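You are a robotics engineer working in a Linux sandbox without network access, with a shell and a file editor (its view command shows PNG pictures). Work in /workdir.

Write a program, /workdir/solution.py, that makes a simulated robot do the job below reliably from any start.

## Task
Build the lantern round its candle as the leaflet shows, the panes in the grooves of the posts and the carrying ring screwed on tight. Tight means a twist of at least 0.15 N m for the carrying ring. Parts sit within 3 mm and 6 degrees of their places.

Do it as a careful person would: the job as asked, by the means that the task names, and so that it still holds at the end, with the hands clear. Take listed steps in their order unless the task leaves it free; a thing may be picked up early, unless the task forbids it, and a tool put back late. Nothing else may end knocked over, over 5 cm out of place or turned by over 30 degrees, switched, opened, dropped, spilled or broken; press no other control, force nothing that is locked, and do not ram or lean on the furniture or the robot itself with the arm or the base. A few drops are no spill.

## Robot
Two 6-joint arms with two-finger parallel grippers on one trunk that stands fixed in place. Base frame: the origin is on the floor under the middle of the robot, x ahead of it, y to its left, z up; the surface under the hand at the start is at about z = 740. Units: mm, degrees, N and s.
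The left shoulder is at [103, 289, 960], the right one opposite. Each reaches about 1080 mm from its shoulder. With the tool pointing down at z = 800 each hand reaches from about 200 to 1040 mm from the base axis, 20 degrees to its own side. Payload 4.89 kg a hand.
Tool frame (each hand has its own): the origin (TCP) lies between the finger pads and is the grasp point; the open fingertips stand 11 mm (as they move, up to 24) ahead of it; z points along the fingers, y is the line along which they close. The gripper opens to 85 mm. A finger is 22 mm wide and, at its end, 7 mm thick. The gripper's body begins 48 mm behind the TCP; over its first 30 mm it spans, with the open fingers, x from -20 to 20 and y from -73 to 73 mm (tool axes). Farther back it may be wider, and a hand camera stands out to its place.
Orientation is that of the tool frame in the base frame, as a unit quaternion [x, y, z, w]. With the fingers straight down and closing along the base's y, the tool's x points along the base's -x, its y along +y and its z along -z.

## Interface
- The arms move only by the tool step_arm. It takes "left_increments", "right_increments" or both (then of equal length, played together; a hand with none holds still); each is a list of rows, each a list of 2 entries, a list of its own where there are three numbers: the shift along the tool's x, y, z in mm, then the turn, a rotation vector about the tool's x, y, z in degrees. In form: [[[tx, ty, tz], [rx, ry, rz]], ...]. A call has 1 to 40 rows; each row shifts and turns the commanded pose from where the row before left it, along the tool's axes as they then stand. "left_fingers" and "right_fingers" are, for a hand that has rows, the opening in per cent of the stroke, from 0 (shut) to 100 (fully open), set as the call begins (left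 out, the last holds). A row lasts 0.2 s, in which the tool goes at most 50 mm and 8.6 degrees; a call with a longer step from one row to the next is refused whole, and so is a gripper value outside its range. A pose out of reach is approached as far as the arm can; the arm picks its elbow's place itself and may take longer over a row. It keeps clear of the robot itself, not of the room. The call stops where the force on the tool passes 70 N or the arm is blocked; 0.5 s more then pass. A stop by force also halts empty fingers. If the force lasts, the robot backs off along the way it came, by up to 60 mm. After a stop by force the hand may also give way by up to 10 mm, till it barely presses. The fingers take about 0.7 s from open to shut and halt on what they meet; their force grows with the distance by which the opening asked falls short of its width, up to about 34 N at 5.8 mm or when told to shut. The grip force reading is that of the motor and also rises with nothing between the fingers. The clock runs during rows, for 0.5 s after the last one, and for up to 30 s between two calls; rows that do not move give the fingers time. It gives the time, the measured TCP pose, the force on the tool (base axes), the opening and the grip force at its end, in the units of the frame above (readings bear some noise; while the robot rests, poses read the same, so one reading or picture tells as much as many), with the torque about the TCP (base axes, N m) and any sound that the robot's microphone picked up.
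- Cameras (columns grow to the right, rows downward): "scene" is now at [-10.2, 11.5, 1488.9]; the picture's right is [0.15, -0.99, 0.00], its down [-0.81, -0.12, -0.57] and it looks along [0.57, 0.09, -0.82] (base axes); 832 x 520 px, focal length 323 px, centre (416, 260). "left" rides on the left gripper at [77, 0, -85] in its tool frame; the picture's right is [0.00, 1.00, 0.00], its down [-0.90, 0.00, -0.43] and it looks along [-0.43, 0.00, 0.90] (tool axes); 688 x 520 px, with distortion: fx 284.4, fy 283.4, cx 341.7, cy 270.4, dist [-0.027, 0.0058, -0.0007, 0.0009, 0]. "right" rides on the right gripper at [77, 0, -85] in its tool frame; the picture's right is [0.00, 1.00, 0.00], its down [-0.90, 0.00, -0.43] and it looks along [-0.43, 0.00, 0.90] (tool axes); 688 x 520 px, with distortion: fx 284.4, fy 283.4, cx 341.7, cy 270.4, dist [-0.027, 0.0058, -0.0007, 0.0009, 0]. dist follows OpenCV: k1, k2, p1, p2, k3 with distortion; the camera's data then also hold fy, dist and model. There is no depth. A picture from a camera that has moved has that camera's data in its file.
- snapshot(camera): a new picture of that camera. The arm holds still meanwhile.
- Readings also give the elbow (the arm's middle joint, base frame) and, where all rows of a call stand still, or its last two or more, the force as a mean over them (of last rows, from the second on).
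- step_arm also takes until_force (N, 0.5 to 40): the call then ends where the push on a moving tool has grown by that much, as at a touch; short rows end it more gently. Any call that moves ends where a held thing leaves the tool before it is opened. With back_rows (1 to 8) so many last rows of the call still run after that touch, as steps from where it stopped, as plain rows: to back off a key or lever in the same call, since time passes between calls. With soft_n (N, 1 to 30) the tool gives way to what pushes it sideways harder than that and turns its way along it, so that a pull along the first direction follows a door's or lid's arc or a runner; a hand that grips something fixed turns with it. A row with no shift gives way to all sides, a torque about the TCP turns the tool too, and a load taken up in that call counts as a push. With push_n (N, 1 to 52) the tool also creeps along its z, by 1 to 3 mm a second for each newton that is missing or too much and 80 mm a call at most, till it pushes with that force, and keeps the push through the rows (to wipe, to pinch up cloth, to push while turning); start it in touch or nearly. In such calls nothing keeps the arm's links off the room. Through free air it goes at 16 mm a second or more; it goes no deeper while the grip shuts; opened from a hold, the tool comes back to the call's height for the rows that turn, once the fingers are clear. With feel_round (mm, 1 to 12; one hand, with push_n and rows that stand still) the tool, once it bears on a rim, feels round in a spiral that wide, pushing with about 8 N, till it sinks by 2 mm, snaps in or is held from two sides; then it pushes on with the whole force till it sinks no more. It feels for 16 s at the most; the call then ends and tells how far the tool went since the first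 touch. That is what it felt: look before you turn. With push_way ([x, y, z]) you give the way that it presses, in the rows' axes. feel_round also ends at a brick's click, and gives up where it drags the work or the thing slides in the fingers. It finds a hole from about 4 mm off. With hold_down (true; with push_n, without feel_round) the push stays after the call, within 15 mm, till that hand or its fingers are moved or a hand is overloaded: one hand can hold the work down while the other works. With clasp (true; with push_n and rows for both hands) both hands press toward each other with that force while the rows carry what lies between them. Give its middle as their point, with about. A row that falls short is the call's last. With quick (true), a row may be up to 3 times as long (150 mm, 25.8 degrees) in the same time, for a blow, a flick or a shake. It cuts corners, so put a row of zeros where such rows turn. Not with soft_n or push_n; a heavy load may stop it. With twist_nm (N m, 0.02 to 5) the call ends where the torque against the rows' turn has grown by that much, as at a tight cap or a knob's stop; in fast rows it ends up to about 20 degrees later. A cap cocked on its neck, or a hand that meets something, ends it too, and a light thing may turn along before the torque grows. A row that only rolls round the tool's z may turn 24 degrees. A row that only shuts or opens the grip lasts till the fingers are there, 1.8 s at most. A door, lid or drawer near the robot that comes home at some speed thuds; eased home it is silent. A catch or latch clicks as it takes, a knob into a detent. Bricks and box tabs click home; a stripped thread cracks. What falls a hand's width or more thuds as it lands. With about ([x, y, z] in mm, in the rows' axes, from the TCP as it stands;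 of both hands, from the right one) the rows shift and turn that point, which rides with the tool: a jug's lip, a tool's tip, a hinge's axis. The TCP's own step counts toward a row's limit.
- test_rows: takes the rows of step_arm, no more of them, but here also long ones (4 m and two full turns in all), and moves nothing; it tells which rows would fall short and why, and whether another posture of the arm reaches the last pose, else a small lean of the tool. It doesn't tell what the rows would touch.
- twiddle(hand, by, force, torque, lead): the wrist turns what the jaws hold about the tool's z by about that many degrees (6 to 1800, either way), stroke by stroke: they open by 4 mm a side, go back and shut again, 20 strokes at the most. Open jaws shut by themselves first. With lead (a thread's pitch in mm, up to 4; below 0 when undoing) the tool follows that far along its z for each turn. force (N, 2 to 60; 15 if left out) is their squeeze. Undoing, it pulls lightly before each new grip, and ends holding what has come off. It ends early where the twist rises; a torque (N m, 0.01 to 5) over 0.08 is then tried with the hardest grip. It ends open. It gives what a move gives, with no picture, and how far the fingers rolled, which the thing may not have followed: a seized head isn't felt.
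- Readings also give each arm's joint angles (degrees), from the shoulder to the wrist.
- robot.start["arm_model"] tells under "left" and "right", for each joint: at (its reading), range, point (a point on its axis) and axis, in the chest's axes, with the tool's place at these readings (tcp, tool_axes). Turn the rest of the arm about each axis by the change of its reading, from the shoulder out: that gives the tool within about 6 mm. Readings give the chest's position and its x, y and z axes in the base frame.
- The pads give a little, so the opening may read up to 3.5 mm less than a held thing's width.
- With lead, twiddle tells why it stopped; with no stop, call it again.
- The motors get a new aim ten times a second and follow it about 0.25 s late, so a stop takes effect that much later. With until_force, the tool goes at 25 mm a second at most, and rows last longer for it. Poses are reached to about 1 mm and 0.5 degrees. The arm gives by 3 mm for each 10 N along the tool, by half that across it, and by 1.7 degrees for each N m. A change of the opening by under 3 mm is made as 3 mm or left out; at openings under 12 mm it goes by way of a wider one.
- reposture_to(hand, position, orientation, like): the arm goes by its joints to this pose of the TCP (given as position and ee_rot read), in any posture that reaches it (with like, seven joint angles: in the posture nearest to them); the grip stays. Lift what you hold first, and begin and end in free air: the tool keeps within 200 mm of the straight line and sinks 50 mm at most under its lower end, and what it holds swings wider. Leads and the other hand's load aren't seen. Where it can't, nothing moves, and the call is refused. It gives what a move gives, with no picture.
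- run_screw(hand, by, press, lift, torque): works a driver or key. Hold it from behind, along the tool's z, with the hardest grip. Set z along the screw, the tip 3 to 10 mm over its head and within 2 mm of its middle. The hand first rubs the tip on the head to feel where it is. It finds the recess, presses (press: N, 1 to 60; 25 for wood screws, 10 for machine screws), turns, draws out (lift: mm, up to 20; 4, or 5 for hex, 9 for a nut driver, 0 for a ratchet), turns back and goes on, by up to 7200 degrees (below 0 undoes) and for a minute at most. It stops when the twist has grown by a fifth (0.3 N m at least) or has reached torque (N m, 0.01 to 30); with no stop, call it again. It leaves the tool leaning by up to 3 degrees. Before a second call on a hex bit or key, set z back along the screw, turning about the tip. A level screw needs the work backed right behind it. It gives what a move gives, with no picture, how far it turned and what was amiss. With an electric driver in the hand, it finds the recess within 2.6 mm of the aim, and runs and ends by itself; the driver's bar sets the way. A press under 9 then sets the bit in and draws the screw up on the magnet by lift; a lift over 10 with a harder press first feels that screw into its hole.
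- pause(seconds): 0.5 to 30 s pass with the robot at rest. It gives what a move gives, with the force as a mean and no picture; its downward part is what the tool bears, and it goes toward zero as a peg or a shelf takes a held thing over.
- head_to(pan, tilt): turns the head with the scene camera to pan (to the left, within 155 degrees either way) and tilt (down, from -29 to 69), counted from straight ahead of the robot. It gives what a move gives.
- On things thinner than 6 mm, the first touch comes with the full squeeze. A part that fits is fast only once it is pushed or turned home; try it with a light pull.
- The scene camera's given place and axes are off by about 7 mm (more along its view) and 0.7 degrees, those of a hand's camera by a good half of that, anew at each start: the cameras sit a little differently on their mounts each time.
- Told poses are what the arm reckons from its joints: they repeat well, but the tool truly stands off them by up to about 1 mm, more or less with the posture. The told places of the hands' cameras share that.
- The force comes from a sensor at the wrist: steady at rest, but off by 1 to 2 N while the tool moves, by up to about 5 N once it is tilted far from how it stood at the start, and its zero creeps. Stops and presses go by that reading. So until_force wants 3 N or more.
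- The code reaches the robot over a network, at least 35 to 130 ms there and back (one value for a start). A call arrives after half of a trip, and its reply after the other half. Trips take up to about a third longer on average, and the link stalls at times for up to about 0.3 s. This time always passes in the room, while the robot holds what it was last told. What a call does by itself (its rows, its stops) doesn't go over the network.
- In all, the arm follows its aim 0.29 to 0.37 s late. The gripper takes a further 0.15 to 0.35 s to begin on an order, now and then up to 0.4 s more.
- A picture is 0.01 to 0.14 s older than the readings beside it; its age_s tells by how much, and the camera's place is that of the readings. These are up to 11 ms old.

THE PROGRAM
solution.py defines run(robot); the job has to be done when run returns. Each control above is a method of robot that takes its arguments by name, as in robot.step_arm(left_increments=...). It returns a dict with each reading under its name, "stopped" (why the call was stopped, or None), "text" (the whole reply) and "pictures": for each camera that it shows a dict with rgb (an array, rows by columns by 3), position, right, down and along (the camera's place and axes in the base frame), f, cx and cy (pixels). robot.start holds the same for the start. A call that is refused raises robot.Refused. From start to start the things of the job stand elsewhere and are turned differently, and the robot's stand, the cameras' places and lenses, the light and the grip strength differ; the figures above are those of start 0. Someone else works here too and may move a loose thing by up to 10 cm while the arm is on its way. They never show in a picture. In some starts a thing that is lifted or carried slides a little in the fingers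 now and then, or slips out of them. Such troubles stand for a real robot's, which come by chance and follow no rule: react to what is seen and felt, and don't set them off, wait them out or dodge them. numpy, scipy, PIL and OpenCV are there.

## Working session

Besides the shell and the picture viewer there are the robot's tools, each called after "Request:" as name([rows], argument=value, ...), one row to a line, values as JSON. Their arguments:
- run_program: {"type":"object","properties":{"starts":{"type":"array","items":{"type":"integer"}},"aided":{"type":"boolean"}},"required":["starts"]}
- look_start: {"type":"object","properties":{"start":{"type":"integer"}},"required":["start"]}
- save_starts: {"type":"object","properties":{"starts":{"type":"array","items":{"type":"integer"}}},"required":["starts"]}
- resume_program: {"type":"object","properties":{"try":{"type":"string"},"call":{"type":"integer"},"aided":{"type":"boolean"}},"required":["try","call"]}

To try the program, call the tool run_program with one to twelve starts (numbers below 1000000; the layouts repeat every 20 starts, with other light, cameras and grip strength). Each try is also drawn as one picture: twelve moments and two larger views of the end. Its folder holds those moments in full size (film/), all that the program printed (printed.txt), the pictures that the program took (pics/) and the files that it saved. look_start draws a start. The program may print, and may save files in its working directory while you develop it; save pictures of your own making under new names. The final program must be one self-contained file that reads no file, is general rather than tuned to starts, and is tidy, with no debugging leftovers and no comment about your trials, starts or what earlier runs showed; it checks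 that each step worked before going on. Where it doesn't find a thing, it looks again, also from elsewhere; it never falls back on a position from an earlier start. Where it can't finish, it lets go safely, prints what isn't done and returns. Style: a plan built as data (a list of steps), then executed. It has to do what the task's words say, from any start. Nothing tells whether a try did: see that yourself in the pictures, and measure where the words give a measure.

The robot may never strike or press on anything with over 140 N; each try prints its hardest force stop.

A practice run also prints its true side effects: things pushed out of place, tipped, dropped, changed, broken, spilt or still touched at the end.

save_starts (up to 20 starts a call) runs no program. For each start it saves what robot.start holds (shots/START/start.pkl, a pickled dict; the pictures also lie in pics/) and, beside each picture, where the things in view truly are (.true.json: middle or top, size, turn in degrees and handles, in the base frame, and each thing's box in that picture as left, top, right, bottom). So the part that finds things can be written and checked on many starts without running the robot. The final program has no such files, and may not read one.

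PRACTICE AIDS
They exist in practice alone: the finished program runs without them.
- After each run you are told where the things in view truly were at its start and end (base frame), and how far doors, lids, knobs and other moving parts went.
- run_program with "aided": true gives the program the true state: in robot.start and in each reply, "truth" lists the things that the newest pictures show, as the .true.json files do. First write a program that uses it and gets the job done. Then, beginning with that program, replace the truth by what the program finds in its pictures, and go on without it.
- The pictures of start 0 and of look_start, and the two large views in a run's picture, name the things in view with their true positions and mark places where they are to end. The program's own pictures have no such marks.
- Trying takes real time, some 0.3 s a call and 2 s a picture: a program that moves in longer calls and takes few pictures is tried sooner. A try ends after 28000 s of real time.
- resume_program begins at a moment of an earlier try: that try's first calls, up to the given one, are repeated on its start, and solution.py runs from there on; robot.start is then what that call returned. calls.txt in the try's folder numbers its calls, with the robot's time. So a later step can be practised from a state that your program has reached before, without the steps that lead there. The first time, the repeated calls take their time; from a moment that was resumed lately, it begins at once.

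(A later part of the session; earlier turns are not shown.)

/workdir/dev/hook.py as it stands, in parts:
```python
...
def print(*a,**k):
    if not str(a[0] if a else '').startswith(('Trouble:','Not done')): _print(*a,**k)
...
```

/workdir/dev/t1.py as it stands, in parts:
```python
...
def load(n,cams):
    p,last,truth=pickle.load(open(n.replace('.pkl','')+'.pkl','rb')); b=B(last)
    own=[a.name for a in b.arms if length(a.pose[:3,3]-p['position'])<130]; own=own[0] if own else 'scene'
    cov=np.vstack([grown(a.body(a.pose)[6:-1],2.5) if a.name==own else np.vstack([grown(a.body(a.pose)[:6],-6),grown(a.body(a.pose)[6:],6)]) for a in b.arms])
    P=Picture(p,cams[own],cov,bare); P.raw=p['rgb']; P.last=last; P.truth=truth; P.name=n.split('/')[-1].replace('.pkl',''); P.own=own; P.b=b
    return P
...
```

```bash
cd /workdir; for r in 041_start3 042_start3 044_start72; do echo == $r; sed -n '/hunted pane/,$p' runs/$r/dev.txt | cut -c1-170 | head -24; done; ls dev; cat dev/flat*.py 2>/dev/null | head -60; diff <(cat tmp/src_v8/*.py) <(cat tmp/src_v9/*.py) | head -150
```

```text
== 041_start3
[ 56   145] ## hunted pane 0.83/0.99/0.83 [905.2  41.6 742.7] z.z=-0.00 in None true [905.0, 41.0, 742.0] tilt 90 d=[0.2 0.6 0.7]
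[ 56   145] flat? -0.9999999902209652 [905.2  41.6 742.7]
[ 56   145] !! travel: Trouble the left arm finds no clear way
[ 56   145] end; placed 0 real 199 cpu 41
== 042_start3
[ 57   152] ## hunted pane 0.82/0.99/0.82 [671.3 385.5 742.6] z.z=0.00 in None true [671.0, 385.0, 742.0] tilt 90 d=[0.3 0.5 0.6]
[ 57   152] flat? 0.9999999965819383 [671.3 385.5 742.6]
[ 59   158] sight 0.92/1.00/0.85 [671.8 385.3 742.6] tilt 90.0 true [671.0, 385.0, 742.0] tilt 90 d=[0.8 0.3 0.6]
[ 61   164] feel touch z 768.6 left 7.7 F [-0.3  0.6  0.9]
[ 61   164] bar touch at [ 0.2 -0.3 -1.7] tip 3.965615541558577
[ 62   165] opening 0.0 [-0.1  0.5  0.8]
[ 64   169] lifted 0.0 [-0.3  0.   0.3] [ 0. -0. -0.]
[ 71   178] sight 0.94/0.99/0.84 [670.9 385.5 742.6] tilt 90.0 true [671.0, 385.0, 742.0] tilt 90 d=[-0.1  0.5  0.6]
[ 73   184] feel touch z 768.5 left 7.5 F [-0.5 -0.2  1.6]
[ 73   184] side touch at [ 0.6 -0.5 -1.4] tip 4.103597885171894
[ 74   185] opening 0.0 [-0.8 -0.1  0.9]
[ 76   190] lifted 0.0 [-0.3 -0.4 -0.4] [ 0.1 -0.1 -0. ]
[ 81   197] end; placed 0 real 256 cpu 41
== 044_start72
[251   677] ## hunted pane 0.68/0.95/0.76 [370.4  76.3 742.8] z.z=-0.00 in None true [370.0, 76.0, 742.0] tilt 90 d=[0.4 0.3 0.8]
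[251   677] ## hand over pane
[251   677] lay pane
[251   677] ## slide pane [370.4  76.3 742.8]
[253   700] feel touch z 769.9 left 6.0 F [1.  0.3 1.6]
[259   720]  cand pane 1p tumbled=False 0.74/0.85/0.76 [439. 359. 743.] -0.00
[259   720] locate pane True 1p [439.5 358.8 742.8] z.z=0.00 true [440.0, 358.0, 742.0] tilt 90 d=[-0.5  0.8  0.8]
[259   720] !! sight: Trouble the pane has moved
[260   724] == slide the near pane down its grooves
[260   724] ## hand over pane
[260   724] lay pane
[260   724] ## slide pane [439.5 358.8 742.8]
[262   740] feel touch z 769.7 left 5.9 F [ 1.4 -0.1  2.7]
[266   750]  cand pane 1p tumbled=False 0.78/0.85/0.73 [317. 468. 743.] 0.00
[266   750] locate pane True 1p [316.9 467.9 742.8] z.z=0.00 true [317.0, 468.0, 742.0] tilt 90 d=[-0.1 -0.1  0.8]
[266   750] !! sight: Trouble the pane has moved
[267   754] == slide the near pane down its grooves
[267   754] ## hand over pane
[267   754] lay pane
[267   754] ## slide pane [316.9 467.9 742.8]
[269   768] feel touch z 770.0 left 6.2 F [ 1.3  0.8 -0.3]
[274   776] sight 0.86/0.99/0.84 [295.2 506.7 742.8] tilt 90.0 true [295.0, 506.0, 742.0] tilt 90 d=[0.2 0.7 0.8]
[274   776] ## slid to [295.2 506.7 742.8]
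[276   784] take left pane cost 80 tool tilt 90
bench0.py
build.sh
cramp.py
e1.py
e10.py
e11.py
e12.py
e13.py
e2.py
e3.py
e4.py
e5.py
e6.py
e7.py
e8.py
e9.py
ed.py
geo.py
hook.py
inject.py
leaf.py
lib0.py
lib1.py
mont.py
r1.py
res.sh
rp.py
stats.py
t1.py
t10.py
t2.py
t3.py
t4.py
t5.py
t6.py
t7.py
t8.py
t9.py
t_hand.py
trace.py
unused.py
x1.py
14,15c14
< from scipy.sparse import csgraph, csr_matrix
< from scipy.spatial import ConvexHull, KDTree
---
> from scipy.spatial import ConvexHull
1330,1338c1329
<         """Ways to slide a part into the open, the short and roomy ones first.
< 
<         Each is a stack of moves from where it lies, found on a grid of places.
<         """
<         low, high = corners(self.table)[[0, -1], :2] + [[70], [-70]] - part.middle[:2]
<         xs, ys = (np.unique(np.arange(-300, 301, 10).clip(min(a, 0), max(b, 0))) for a, b in zip(low, high))
<         spins = range(-96, 97, 8) if part.shape is PANE else [0]
<         nodes = np.stack(np.meshgrid(xs, ys, 0, 0, 0, spins), -1).reshape(-1, 6)
<         moves = shift(*part.middle) @ nudge(nodes) @ shift(*-part.middle)
---
>         """Straight ways to slide a part into the open, the short ones first. Each is a stack of shifts."""
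1340,1353c1331,1337
<         gaps = np.concatenate([clearance(some[:, None] @ part.boxes, others, 60) for some in np.array_split(moves, 60)])
<         fine = gaps > np.minimum(8, gaps[length(nodes).argmin()] - 1 + length(nodes) / 10)
<         nodes, moves, gaps = nodes[fine], moves[fine], gaps[fine]
<         one, other = KDTree(nodes).query_pairs(15, output_type='ndarray').T
<         costs = length(nodes[one] - nodes[other]) * (1 + 40 / np.maximum(gaps[one] + gaps[other], 1))
<         far, before = csgraph.dijkstra(csr_matrix((costs, (one, other)), (len(nodes), len(nodes))),
<                                        False, length(nodes).argmin(), True)
<         ends = np.flatnonzero((gaps > (25 if part.shape is PANE else 45)) & (before >= 0))
<         picks = np.unique(np.linspace(0, 1, 200, False) ** 3 * len(ends) // 1).astype(int)[:len(ends)]
<         for node in ends[np.argsort(far[ends])][picks]:
<             track = [node]
<             while before[track[0]] >= 0:
<                 track.insert(0, before[track[0]])
<             yield moves[track]
---
>         for far, way in itertools.product(range(40, 201, 20), circle(1, 0, 24)):
>             steps = np.arange(0, far + 1, 10)
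>             track = np.array([shift(*step * way) for step in steps])
>             gaps = clearance(track[:, None] @ part.boxes, others, 60)
>             on_table = np.abs(moved(inverse(self.table), part.middle[None] + far * way)[0, :2]).max() < 0.85
>             if on_table and gaps[-1] > 45 and (gaps > np.minimum(3, gaps[0] - 1 + steps / 10)).all():
>                 yield track
1532,1549d1515
< # A flat pane is too wide for the fingers. One hand backs its foot; a fingertip of the other, pressed to its head, tips
< # it up and leans till it slips under it. A stage gives the pane's slope, the tool's lean and the fingertip's gap.
< SPAN = 30.0
< BACKSTOP = shift(0, -2, -14) @ turn(x=90) @ turn(z=-90) @ shift(z=-fingertip(SPAN))
< TIPPING = np.vstack([np.linspace((0, 10, -3.5), (60, 72, -3.5), 28), np.linspace((60, 72, -4), (60, 72, -14), 8),
<                      np.linspace((58, 70, -15), (38, 45, -30), 10)])
< 
< 
< def tipped(pose, slope):
<     return pose @ shift(y=-2) @ turn(x=-slope) @ shift(y=2)
< 
< 
< def tipping(pose, spin, stages):
<     """The tool's poses at these stages, for a pane that lay flat at pose."""
<     return np.array([tipped(pose, slope) @ shift(z=139 + gap) @ turn(x=90 + slope + lean)
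<                      @ shift(0, -SPAN / 2, -fingertip(SPAN)) @ turn(z=spin) for slope, lean, gap in stages])
< 
< 
1751,1752c1717
<         if not self.tip_up(part):
<             self.slide(part)
---
>         self.slide(part)
1782,1783c1747,1748
<     def pressing(self, part, track, opening):
<         """The ways to lead a part along a track under the fingertips: cost, arm, tool poses as far as they go."""
---
>     def pressing(self, part, track):
>         """The ways to lead a part along a track under the shut fingertips: cost, arm and tool poses."""
1786c1751
<                     @ shift(11 * np.sign(lean), 0, -fingertip(opening)))
---
>                     @ shift(11 * np.sign(lean), 0, -fingertip(0)))
1788,1791c1753,1754
<             done = np.append(arm.room(path, opening, ignore=[part, arm.other]) > 4, False).argmin()
<             if done > min(4, len(track)):
<                 cost = abs(lean) + abs(arm.posture(tool)[1]) / 4 + 60 * self.missed(arm, tool[None])
<                 yield cost - 400 * done / len(path), arm, path[:done]
---
>             if arm.room(path, 0, ignore=[part, arm.other]).min() > 4:
>                 yield abs(lean) + abs(arm.posture(tool)[1]) / 4 + 60 * self.missed(arm, tool[None])[0], arm, path
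1794,1800c1757,1762
<         """Frees a part that no grip can reach: presses the fingertips on it and slides it a short way."""
<         bench, opening, ways = self.bench, 56 if part.shape is PANE else 0, []
<         if bottom(part.boxes) < bench.level + 5 and top(part.boxes) < bench.level + 60:
<             for track in bench.tracks(part):
<                 there = replace(part, pose=track[-1] @ part.pose)
<                 if any(self.tippings(there, 12)) if part.shape is PANE else len(self.takes(there)) > 12:
<                     ways = list(self.pressing(part, track[:10], opening))
---
>         """Frees a low part that no grip can reach: presses the fingertips on it and slides it into the open."""
>         bench = self.bench
>         low = bottom(part.boxes) < bench.level + 5 and top(part.boxes) < bench.level + 60
>         for track in bench.tracks(part) if low and part.shape is not PANE else ():
>             if len(self.takes(replace(part, pose=track[-1] @ part.pose))) > 12:
>                 if ways := list(self.pressing(part, track)):
1802,1803c1764,1765
<         if not ways:
<             raise Stuck(f'the {part.name} cannot be reached where it lies')
---
>         else:
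>             raise Stuck(f'the {part.name} cannot be taken as it lies')
1806c1768
<         arm.travel(path[0], opening)
---
>         arm.travel(path[0], 0)
1808,1812c1770,1771
<             path = shift(z=arm.aim[2, 3] - path[1, 2, 3]) @ path[1:]
<             arm.play(path, push_n=9, push_way=list(-path[0, 2, :3]))
<             left = inverse(arm.pose) @ path
<             reached = path[(length(left[:, :3, 3]) + length(rotation_vector(left))).argmin()]
<             part.pose, arm.aim = reached @ inverse(path[0]) @ part.pose, arm.pose
---
>             arm.play(shift(z=arm.aim[2, 3] - path[1, 2, 3]) @ path[1:], push_n=9, push_way=list(-path[1, 2, :3]))
>             part.pose, arm.aim = shift(*(arm.pose - path[1])[:2, 3]) @ part.pose, arm.pose
1814,1860c1773
<         pictures = [bench.look(arm, part, 280)]
<         self.sight(part, pictures)
<         bench.review(pictures, part, bench.leaflet)
< 
<     def tippings(self, part, margin=4):
<         """The ways to tip up a pane that lies flat: cost, the arm at its head, its pose and the tool's spin."""
<         for pose, arm, spin in itertools.product(part.pose @ part.shape.alike, self.bench.arms, TWO_WAYS):
<             if part.shape is not PANE or pose[2, 1] < 0.995:
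<                 continue
<             stops = shift(z=margin) @ pose @ BACKSTOP @ [UPRIGHT, shift(z=-60)]
<             lifts = shift(z=margin) @ tipping(pose, spin, [(0, 10, 8), *TIPPING[::5]])
<             if all(each.room(tools, SPAN, ignore=[part, each.other]).min() > margin
<                    for each, tools in ((arm.other, stops), (arm, lifts))):
<                 gap = clearance(arm.body(lifts, SPAN), arm.other.body(stops[0], SPAN)).min()
<                 missed = self.missed(arm, lifts[:1])[0]
<                 if gap > 4 and missed < 1.5:
<                     yield np.abs(arm.posture(lifts)[1]).max() / 10 - gap + 100 * missed, arm, pose, spin
< 
<     def tip_up(self, part):
<         """Takes up a pane that lies flat; tells whether there is a way."""
<         ways = list(self.tippings(part))
<         if not ways:
<             return False
<         _, arm, pose, spin = min(ways, key=lambda way: way[0])
<         start = tipping(pose, spin, [(0, 10, 8)])[0]
<         self.misses.append((arm, start))
<         for each, tool in ((arm.other, pose @ BACKSTOP), (arm, start)):
<             each.travel(shift(z=15) @ tool, SPAN)
<             each.feel(shift(z=-6) @ tool, 3, 1.2)
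<         arm.line(shift(z=0.7) @ arm.aim)
<         try:
<             arm.feel(shift(*-22 * pose[:3, 2]) @ arm.aim, 6, 1.2)
<             pose = arm.aim @ inverse(tipping(UPRIGHT, spin, [(0, 10, 0)])[0])
```

```bash
cd /workdir; python3 - <<'E'
import cv2,numpy as np,json
r='runs/049_start130/pics/'
ns=('251_left','253_left','262_left','264_left','266_left','278_scene')
ims=[cv2.resize(cv2.imread(r+n+'.png'),(600,454)) for n in ns]
for n in ns: print(n,json.load(open(r+n+'.json'))['position'])
r='runs/049_start134/pics/'
ns=('208_left','210_left','219_left','221_left','226_left','228_left')
ims+=[cv2.resize(cv2.imread(r+n+'.png'),(600,454)) for n in ns]
cv2.imwrite('tmp/a.png',np.vstack([np.hstack(ims[k:k+3]) for k in (0,3,6,9)]))
E
awk '{print $1,$2,$4}' runs/049_start130/calls.txt | sed -n '195,225p' | tr '\n' ';'; echo; awk '{print $1,$2,$4}' runs/049_start134/calls.txt | tail -32 | tr '\n' ';'
```

```text
251_left [587.7, 230.5, 1057.4]
253_left [583.1, 218.3, 1012.6]
262_left [586.8, 250.0, 1136.5]
264_left [432.4, 320.5, 1043.9]
266_left [432.5, 320.4, 1044.0]
278_scene [-9.2, -0.2, 1488.9]
195 456.8 step_arm;196 460.2 step_arm;197 460.2 snapshot;198 460.3 snapshot;199 463.4 step_arm;200 465.9 step_arm;201 467.2 step_arm;202 468.1 step_arm;203 469.0 step_arm;204 469.9 step_arm;205 474.5 step_arm;206 481.0 step_arm;207 482.2 step_arm;208 484.3 step_arm;209 484.4 snapshot;210 484.5 snapshot;211 489.9 step_arm;212 493.4 step_arm;213 497.0 step_arm;214 497.0 snapshot;215 500.4 step_arm;216 500.5 snapshot;217 503.0 step_arm;218 507.1 step_arm;219 508.4 step_arm;220 511.3 step_arm;221 512.8 step_arm;222 517.3 step_arm;223 519.4 step_arm;224 519.4 snapshot;225 521.7 step_arm;
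162 380.1 step_arm;163 382.7 step_arm;164 384.1 step_arm;165 386.7 step_arm;166 388.5 step_arm;167 389.9 step_arm;168 392.5 step_arm;169 392.6 snapshot;170 392.8 snapshot;171 400.6 step_arm;172 403.1 step_arm;173 406.4 step_arm;174 406.5 snapshot;175 410.2 step_arm;176 410.3 snapshot;177 417.2 step_arm;178 421.4 step_arm;179 423.0 step_arm;180 426.0 step_arm;181 427.6 step_arm;182 431.3 step_arm;183 433.4 step_arm;184 433.6 snapshot;185 436.0 step_arm;186 436.1 snapshot;187 439.0 step_arm;188 439.1 snapshot;189 456.4 step_arm;190 456.5 snapshot;191 459.1 step_arm;192 459.2 snapshot;193 463.3 step_arm;
```

View /workdir/tmp/a.png

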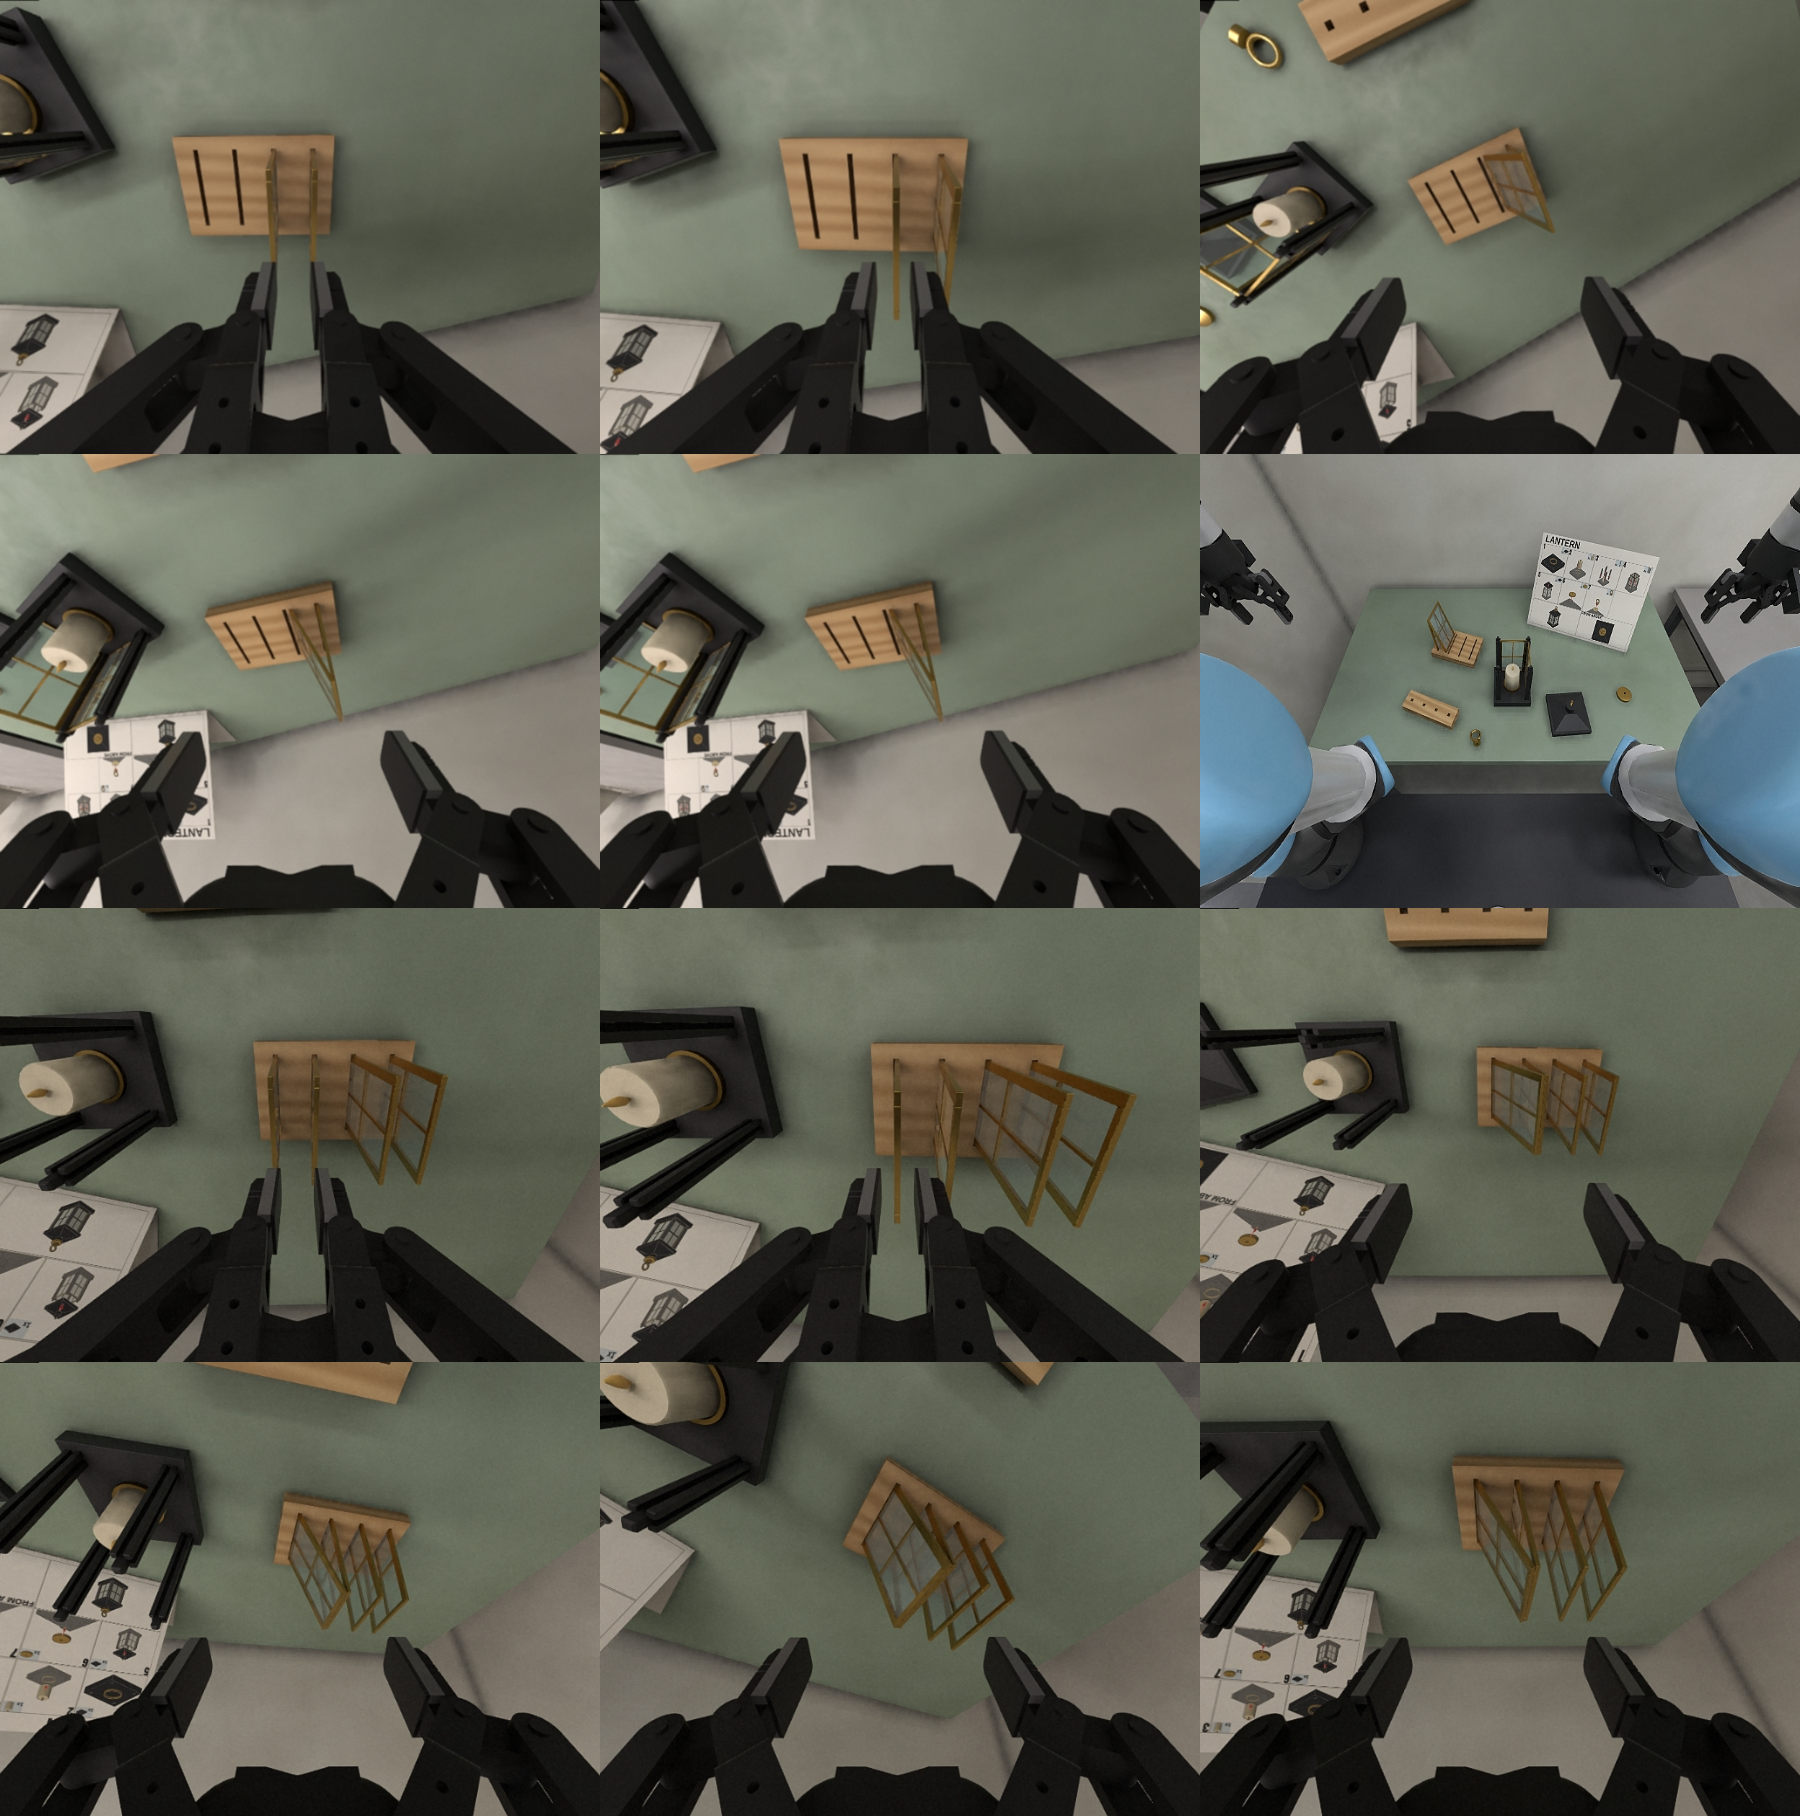

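View /workdir/runs/049_start130/film.png

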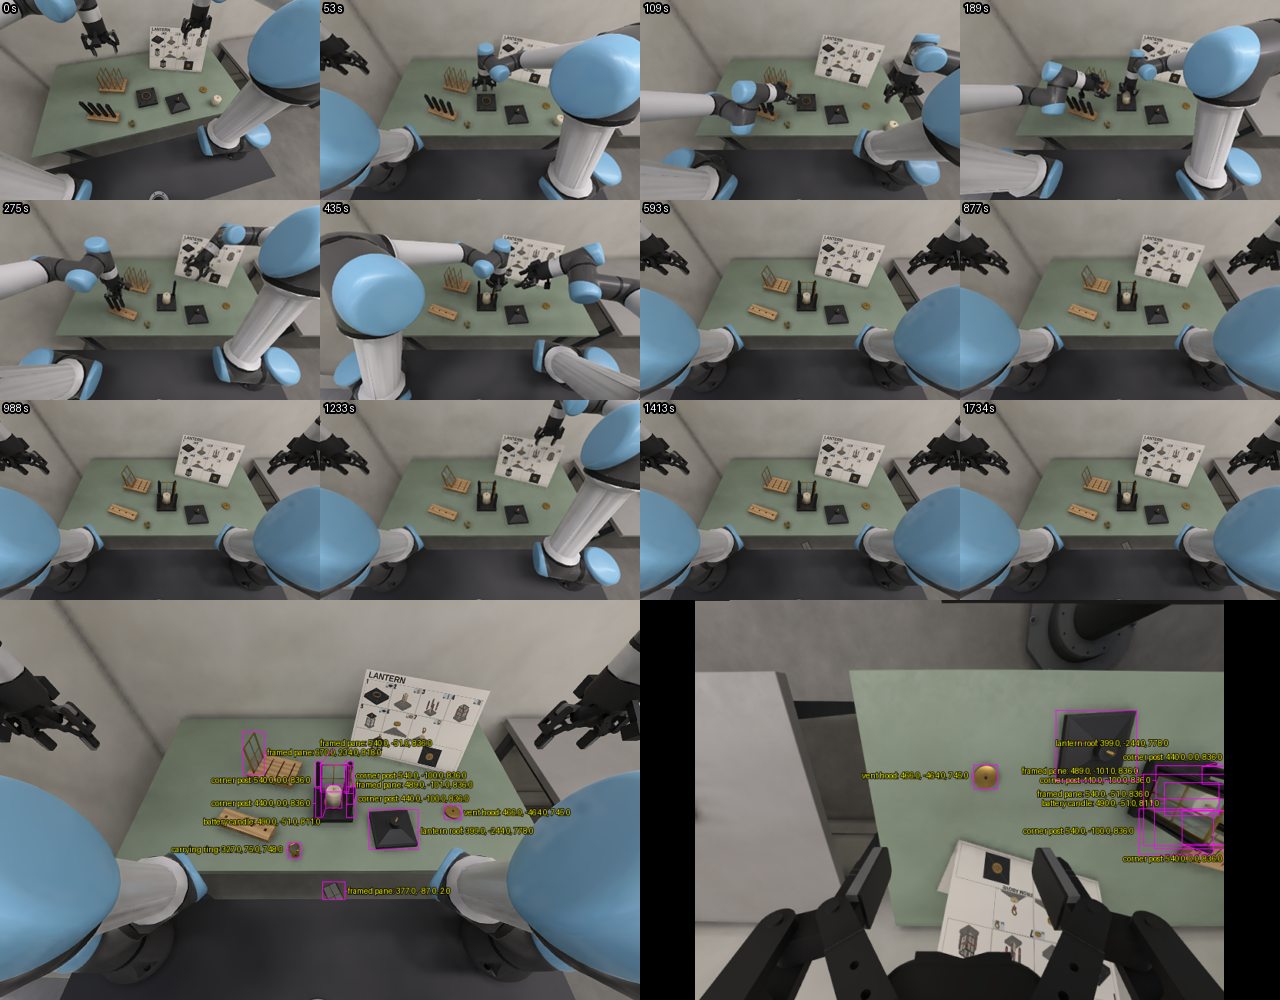

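```bash
cd /workdir; awk '{print $1,$2,$4}' runs/049_start130/calls.txt | sed -n '222,400p' | sed 's/step_arm/m/;s/snapshot/S/' | tr '\n' ';'; echo; ls runs/049_start130/pics | grep png | sed -n '109,200p' | sed 's/.png//' | tr '\n' ' '
```

```text
222 517.3 m;223 519.4 m;224 519.4 S;225 521.7 m;226 521.8 S;227 523.5 m;228 523.5 S;229 549.1 m;230 549.2 S;231 551.7 m;232 551.8 S;233 568.9 m;234 568.9 S;235 571.5 m;236 571.5 S;237 593.0 m;238 593.0 S;239 614.3 m;240 614.4 S;241 618.3 m;242 618.4 S;243 633.1 m;244 633.2 S;245 637.1 m;246 637.2 S;247 649.5 m;248 652.7 m;249 652.8 S;250 670.1 m;251 673.7 m;252 673.8 S;253 677.7 m;254 677.7 S;255 691.6 m;256 691.7 S;257 695.6 m;258 695.7 S;259 708.6 m;260 708.6 S;261 726.4 m;262 726.5 S;263 730.4 m;264 730.4 S;265 744.5 m;266 744.6 S;267 748.6 m;268 748.6 S;269 761.5 m;270 763.6 m;271 763.6 S;272 778.6 m;273 783.0 m;274 783.1 S;275 788.4 m;276 788.4 S;277 792.4 m;278 792.4 S;279 799.8 m;280 799.8 S;281 803.7 m;282 803.8 S;283 812.1 m;284 812.2 S;285 829.0 m;286 829.0 S;287 832.9 m;288 833.0 S;289 843.4 m;290 843.5 S;291 847.4 m;292 847.4 S;293 858.5 m;294 861.7 m;295 861.8 S;296 877.2 m;297 880.5 m;298 880.5 S;299 896.5 m;300 896.6 S;301 899.5 m;302 899.5 S;303 910.1 m;304 910.2 S;305 913.0 m;306 913.1 S;307 923.2 m;308 923.3 S;309 925.6 m;310 925.7 S;311 927.4 m;312 927.5 S;313 949.6 m;314 949.6 S;315 952.1 m;316 952.2 S;317 970.6 m;318 970.6 S;319 973.1 m;320 973.2 S;321 987.8 m;322 987.8 S;323 1003.8 m;324 1003.8 S;325 1007.3 m;326 1007.4 S;327 1018.3 m;328 1018.4 S;329 1022.2 m;330 1022.3 S;331 1033.5 m;332 1036.7 m;333 1036.7 S;334 1052.1 m;335 1055.9 m;336 1056.0 S;337 1059.8 m;338 1059.9 S;339 1072.2 m;340 1072.3 S;341 1076.1 m;342 1076.2 S;343 1086.9 m;344 1087.0 S;345 1104.6 m;346 1104.7 S;347 1108.6 m;348 1108.7 S;349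 1122.1 m;350 1122.1 S;351 1126.1 m;352 1126.2 S;353 1136.7 m;354 1138.7 m;355 1138.8 S;356 1150.1 m;357 1154.5 m;358 1154.6 S;359 1159.2 m;360 1159.3 S;361 1163.1 m;362 1163.2 S;363 1169.6 m;364 1169.7 S;365 1173.6 m;366 1173.6 S;367 1180.6 m;368 1180.6 S;369 1195.3 m;370 1195.4 S;371 1199.3 m;372 1199.4 S;373 1213.6 m;374 1213.6 S;375 1217.5 m;376 1217.5 S;377 1229.5 m;378 1232.7 m;379 1232.8 S;380 1247.8 m;381 1251.0 m;382 1251.1 S;383 1269.4 m;384 1269.5 S;385 1272.0 m;386 1272.0 S;387 1282.8 m;388 1282.8 S;389 1285.8 m;390 1285.8 S;391 1295.6 m;392 1295.7 S;393 1298.0 m;394 1298.0 S;395 1299.8 m;396 1299.8 S;397 1320.1 m;398 1320.1 S;399 1322.7 m;400 1322.7 S;
355_left 358_left 360_left 362_left 364_left 366_left 368_left 371_scene 373_left 375_left 377_left 379_left 382_right 386_left 388_left 390_left 392_left 394_left 396_left 399_left 401_left 403_left 406_right 409_left 411_left 413_left 416_left 418_left 420_left 422_left 424_left 426_left 428_left 432_right 435_left 437_left 439_left 441_left 443_left 445_left 448_left 450_left 452_left 454_left 458_left 460_left 469_right 471_right 473_right 475_scene 477_left 479_left 481_left 483_left 486_right 489_left 491_left 494_left 496_left 498_left 500_left 502_left 504_left 506_left 509_right 513_left 515_left 517_left 519_left 521_left 523_left 525_left 527_left 529_left 532_left 535_right 538_left 540_left 542_left 544_left 546_left 
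```

```bash
cd /workdir; python3 - <<'E'
import cv2,numpy as np,json
r='runs/049_start130/pics/'
ns=('262_left','264_left','269_left','271_left','448_left','450_left','452_left','454_left','458_left','460_left')
ims=[cv2.imread(r+n+'.png') for n in ns]
for n in ns: print(n,json.load(open(r+n+'.json'))['position'])
ims=[cv2.resize(i[60:440,150:560],None,fx=1.2,fy=1.2,interpolation=cv2.INTER_CUBIC) for i in ims]+[np.zeros((456,492,3),np.uint8)]*2
cv2.imwrite('tmp/a.png',np.vstack([np.hstack(ims[k:k+4]) for k in (0,4,8)]))
E
```

```text
262_left [586.8, 250.0, 1136.5]
264_left [432.4, 320.5, 1043.9]
269_left [630.0, 276.9, 1055.7]
271_left [650.1, 373.3, 1013.9]
448_left [432.7, 320.8, 1043.2]
450_left [432.8, 320.7, 1043.3]
452_left [568.2, 298.8, 1082.5]
454_left [587.6, 395.3, 1041.1]
458_left [569.3, 306.3, 1055.6]
460_left [585.1, 280.9, 1026.8]
```

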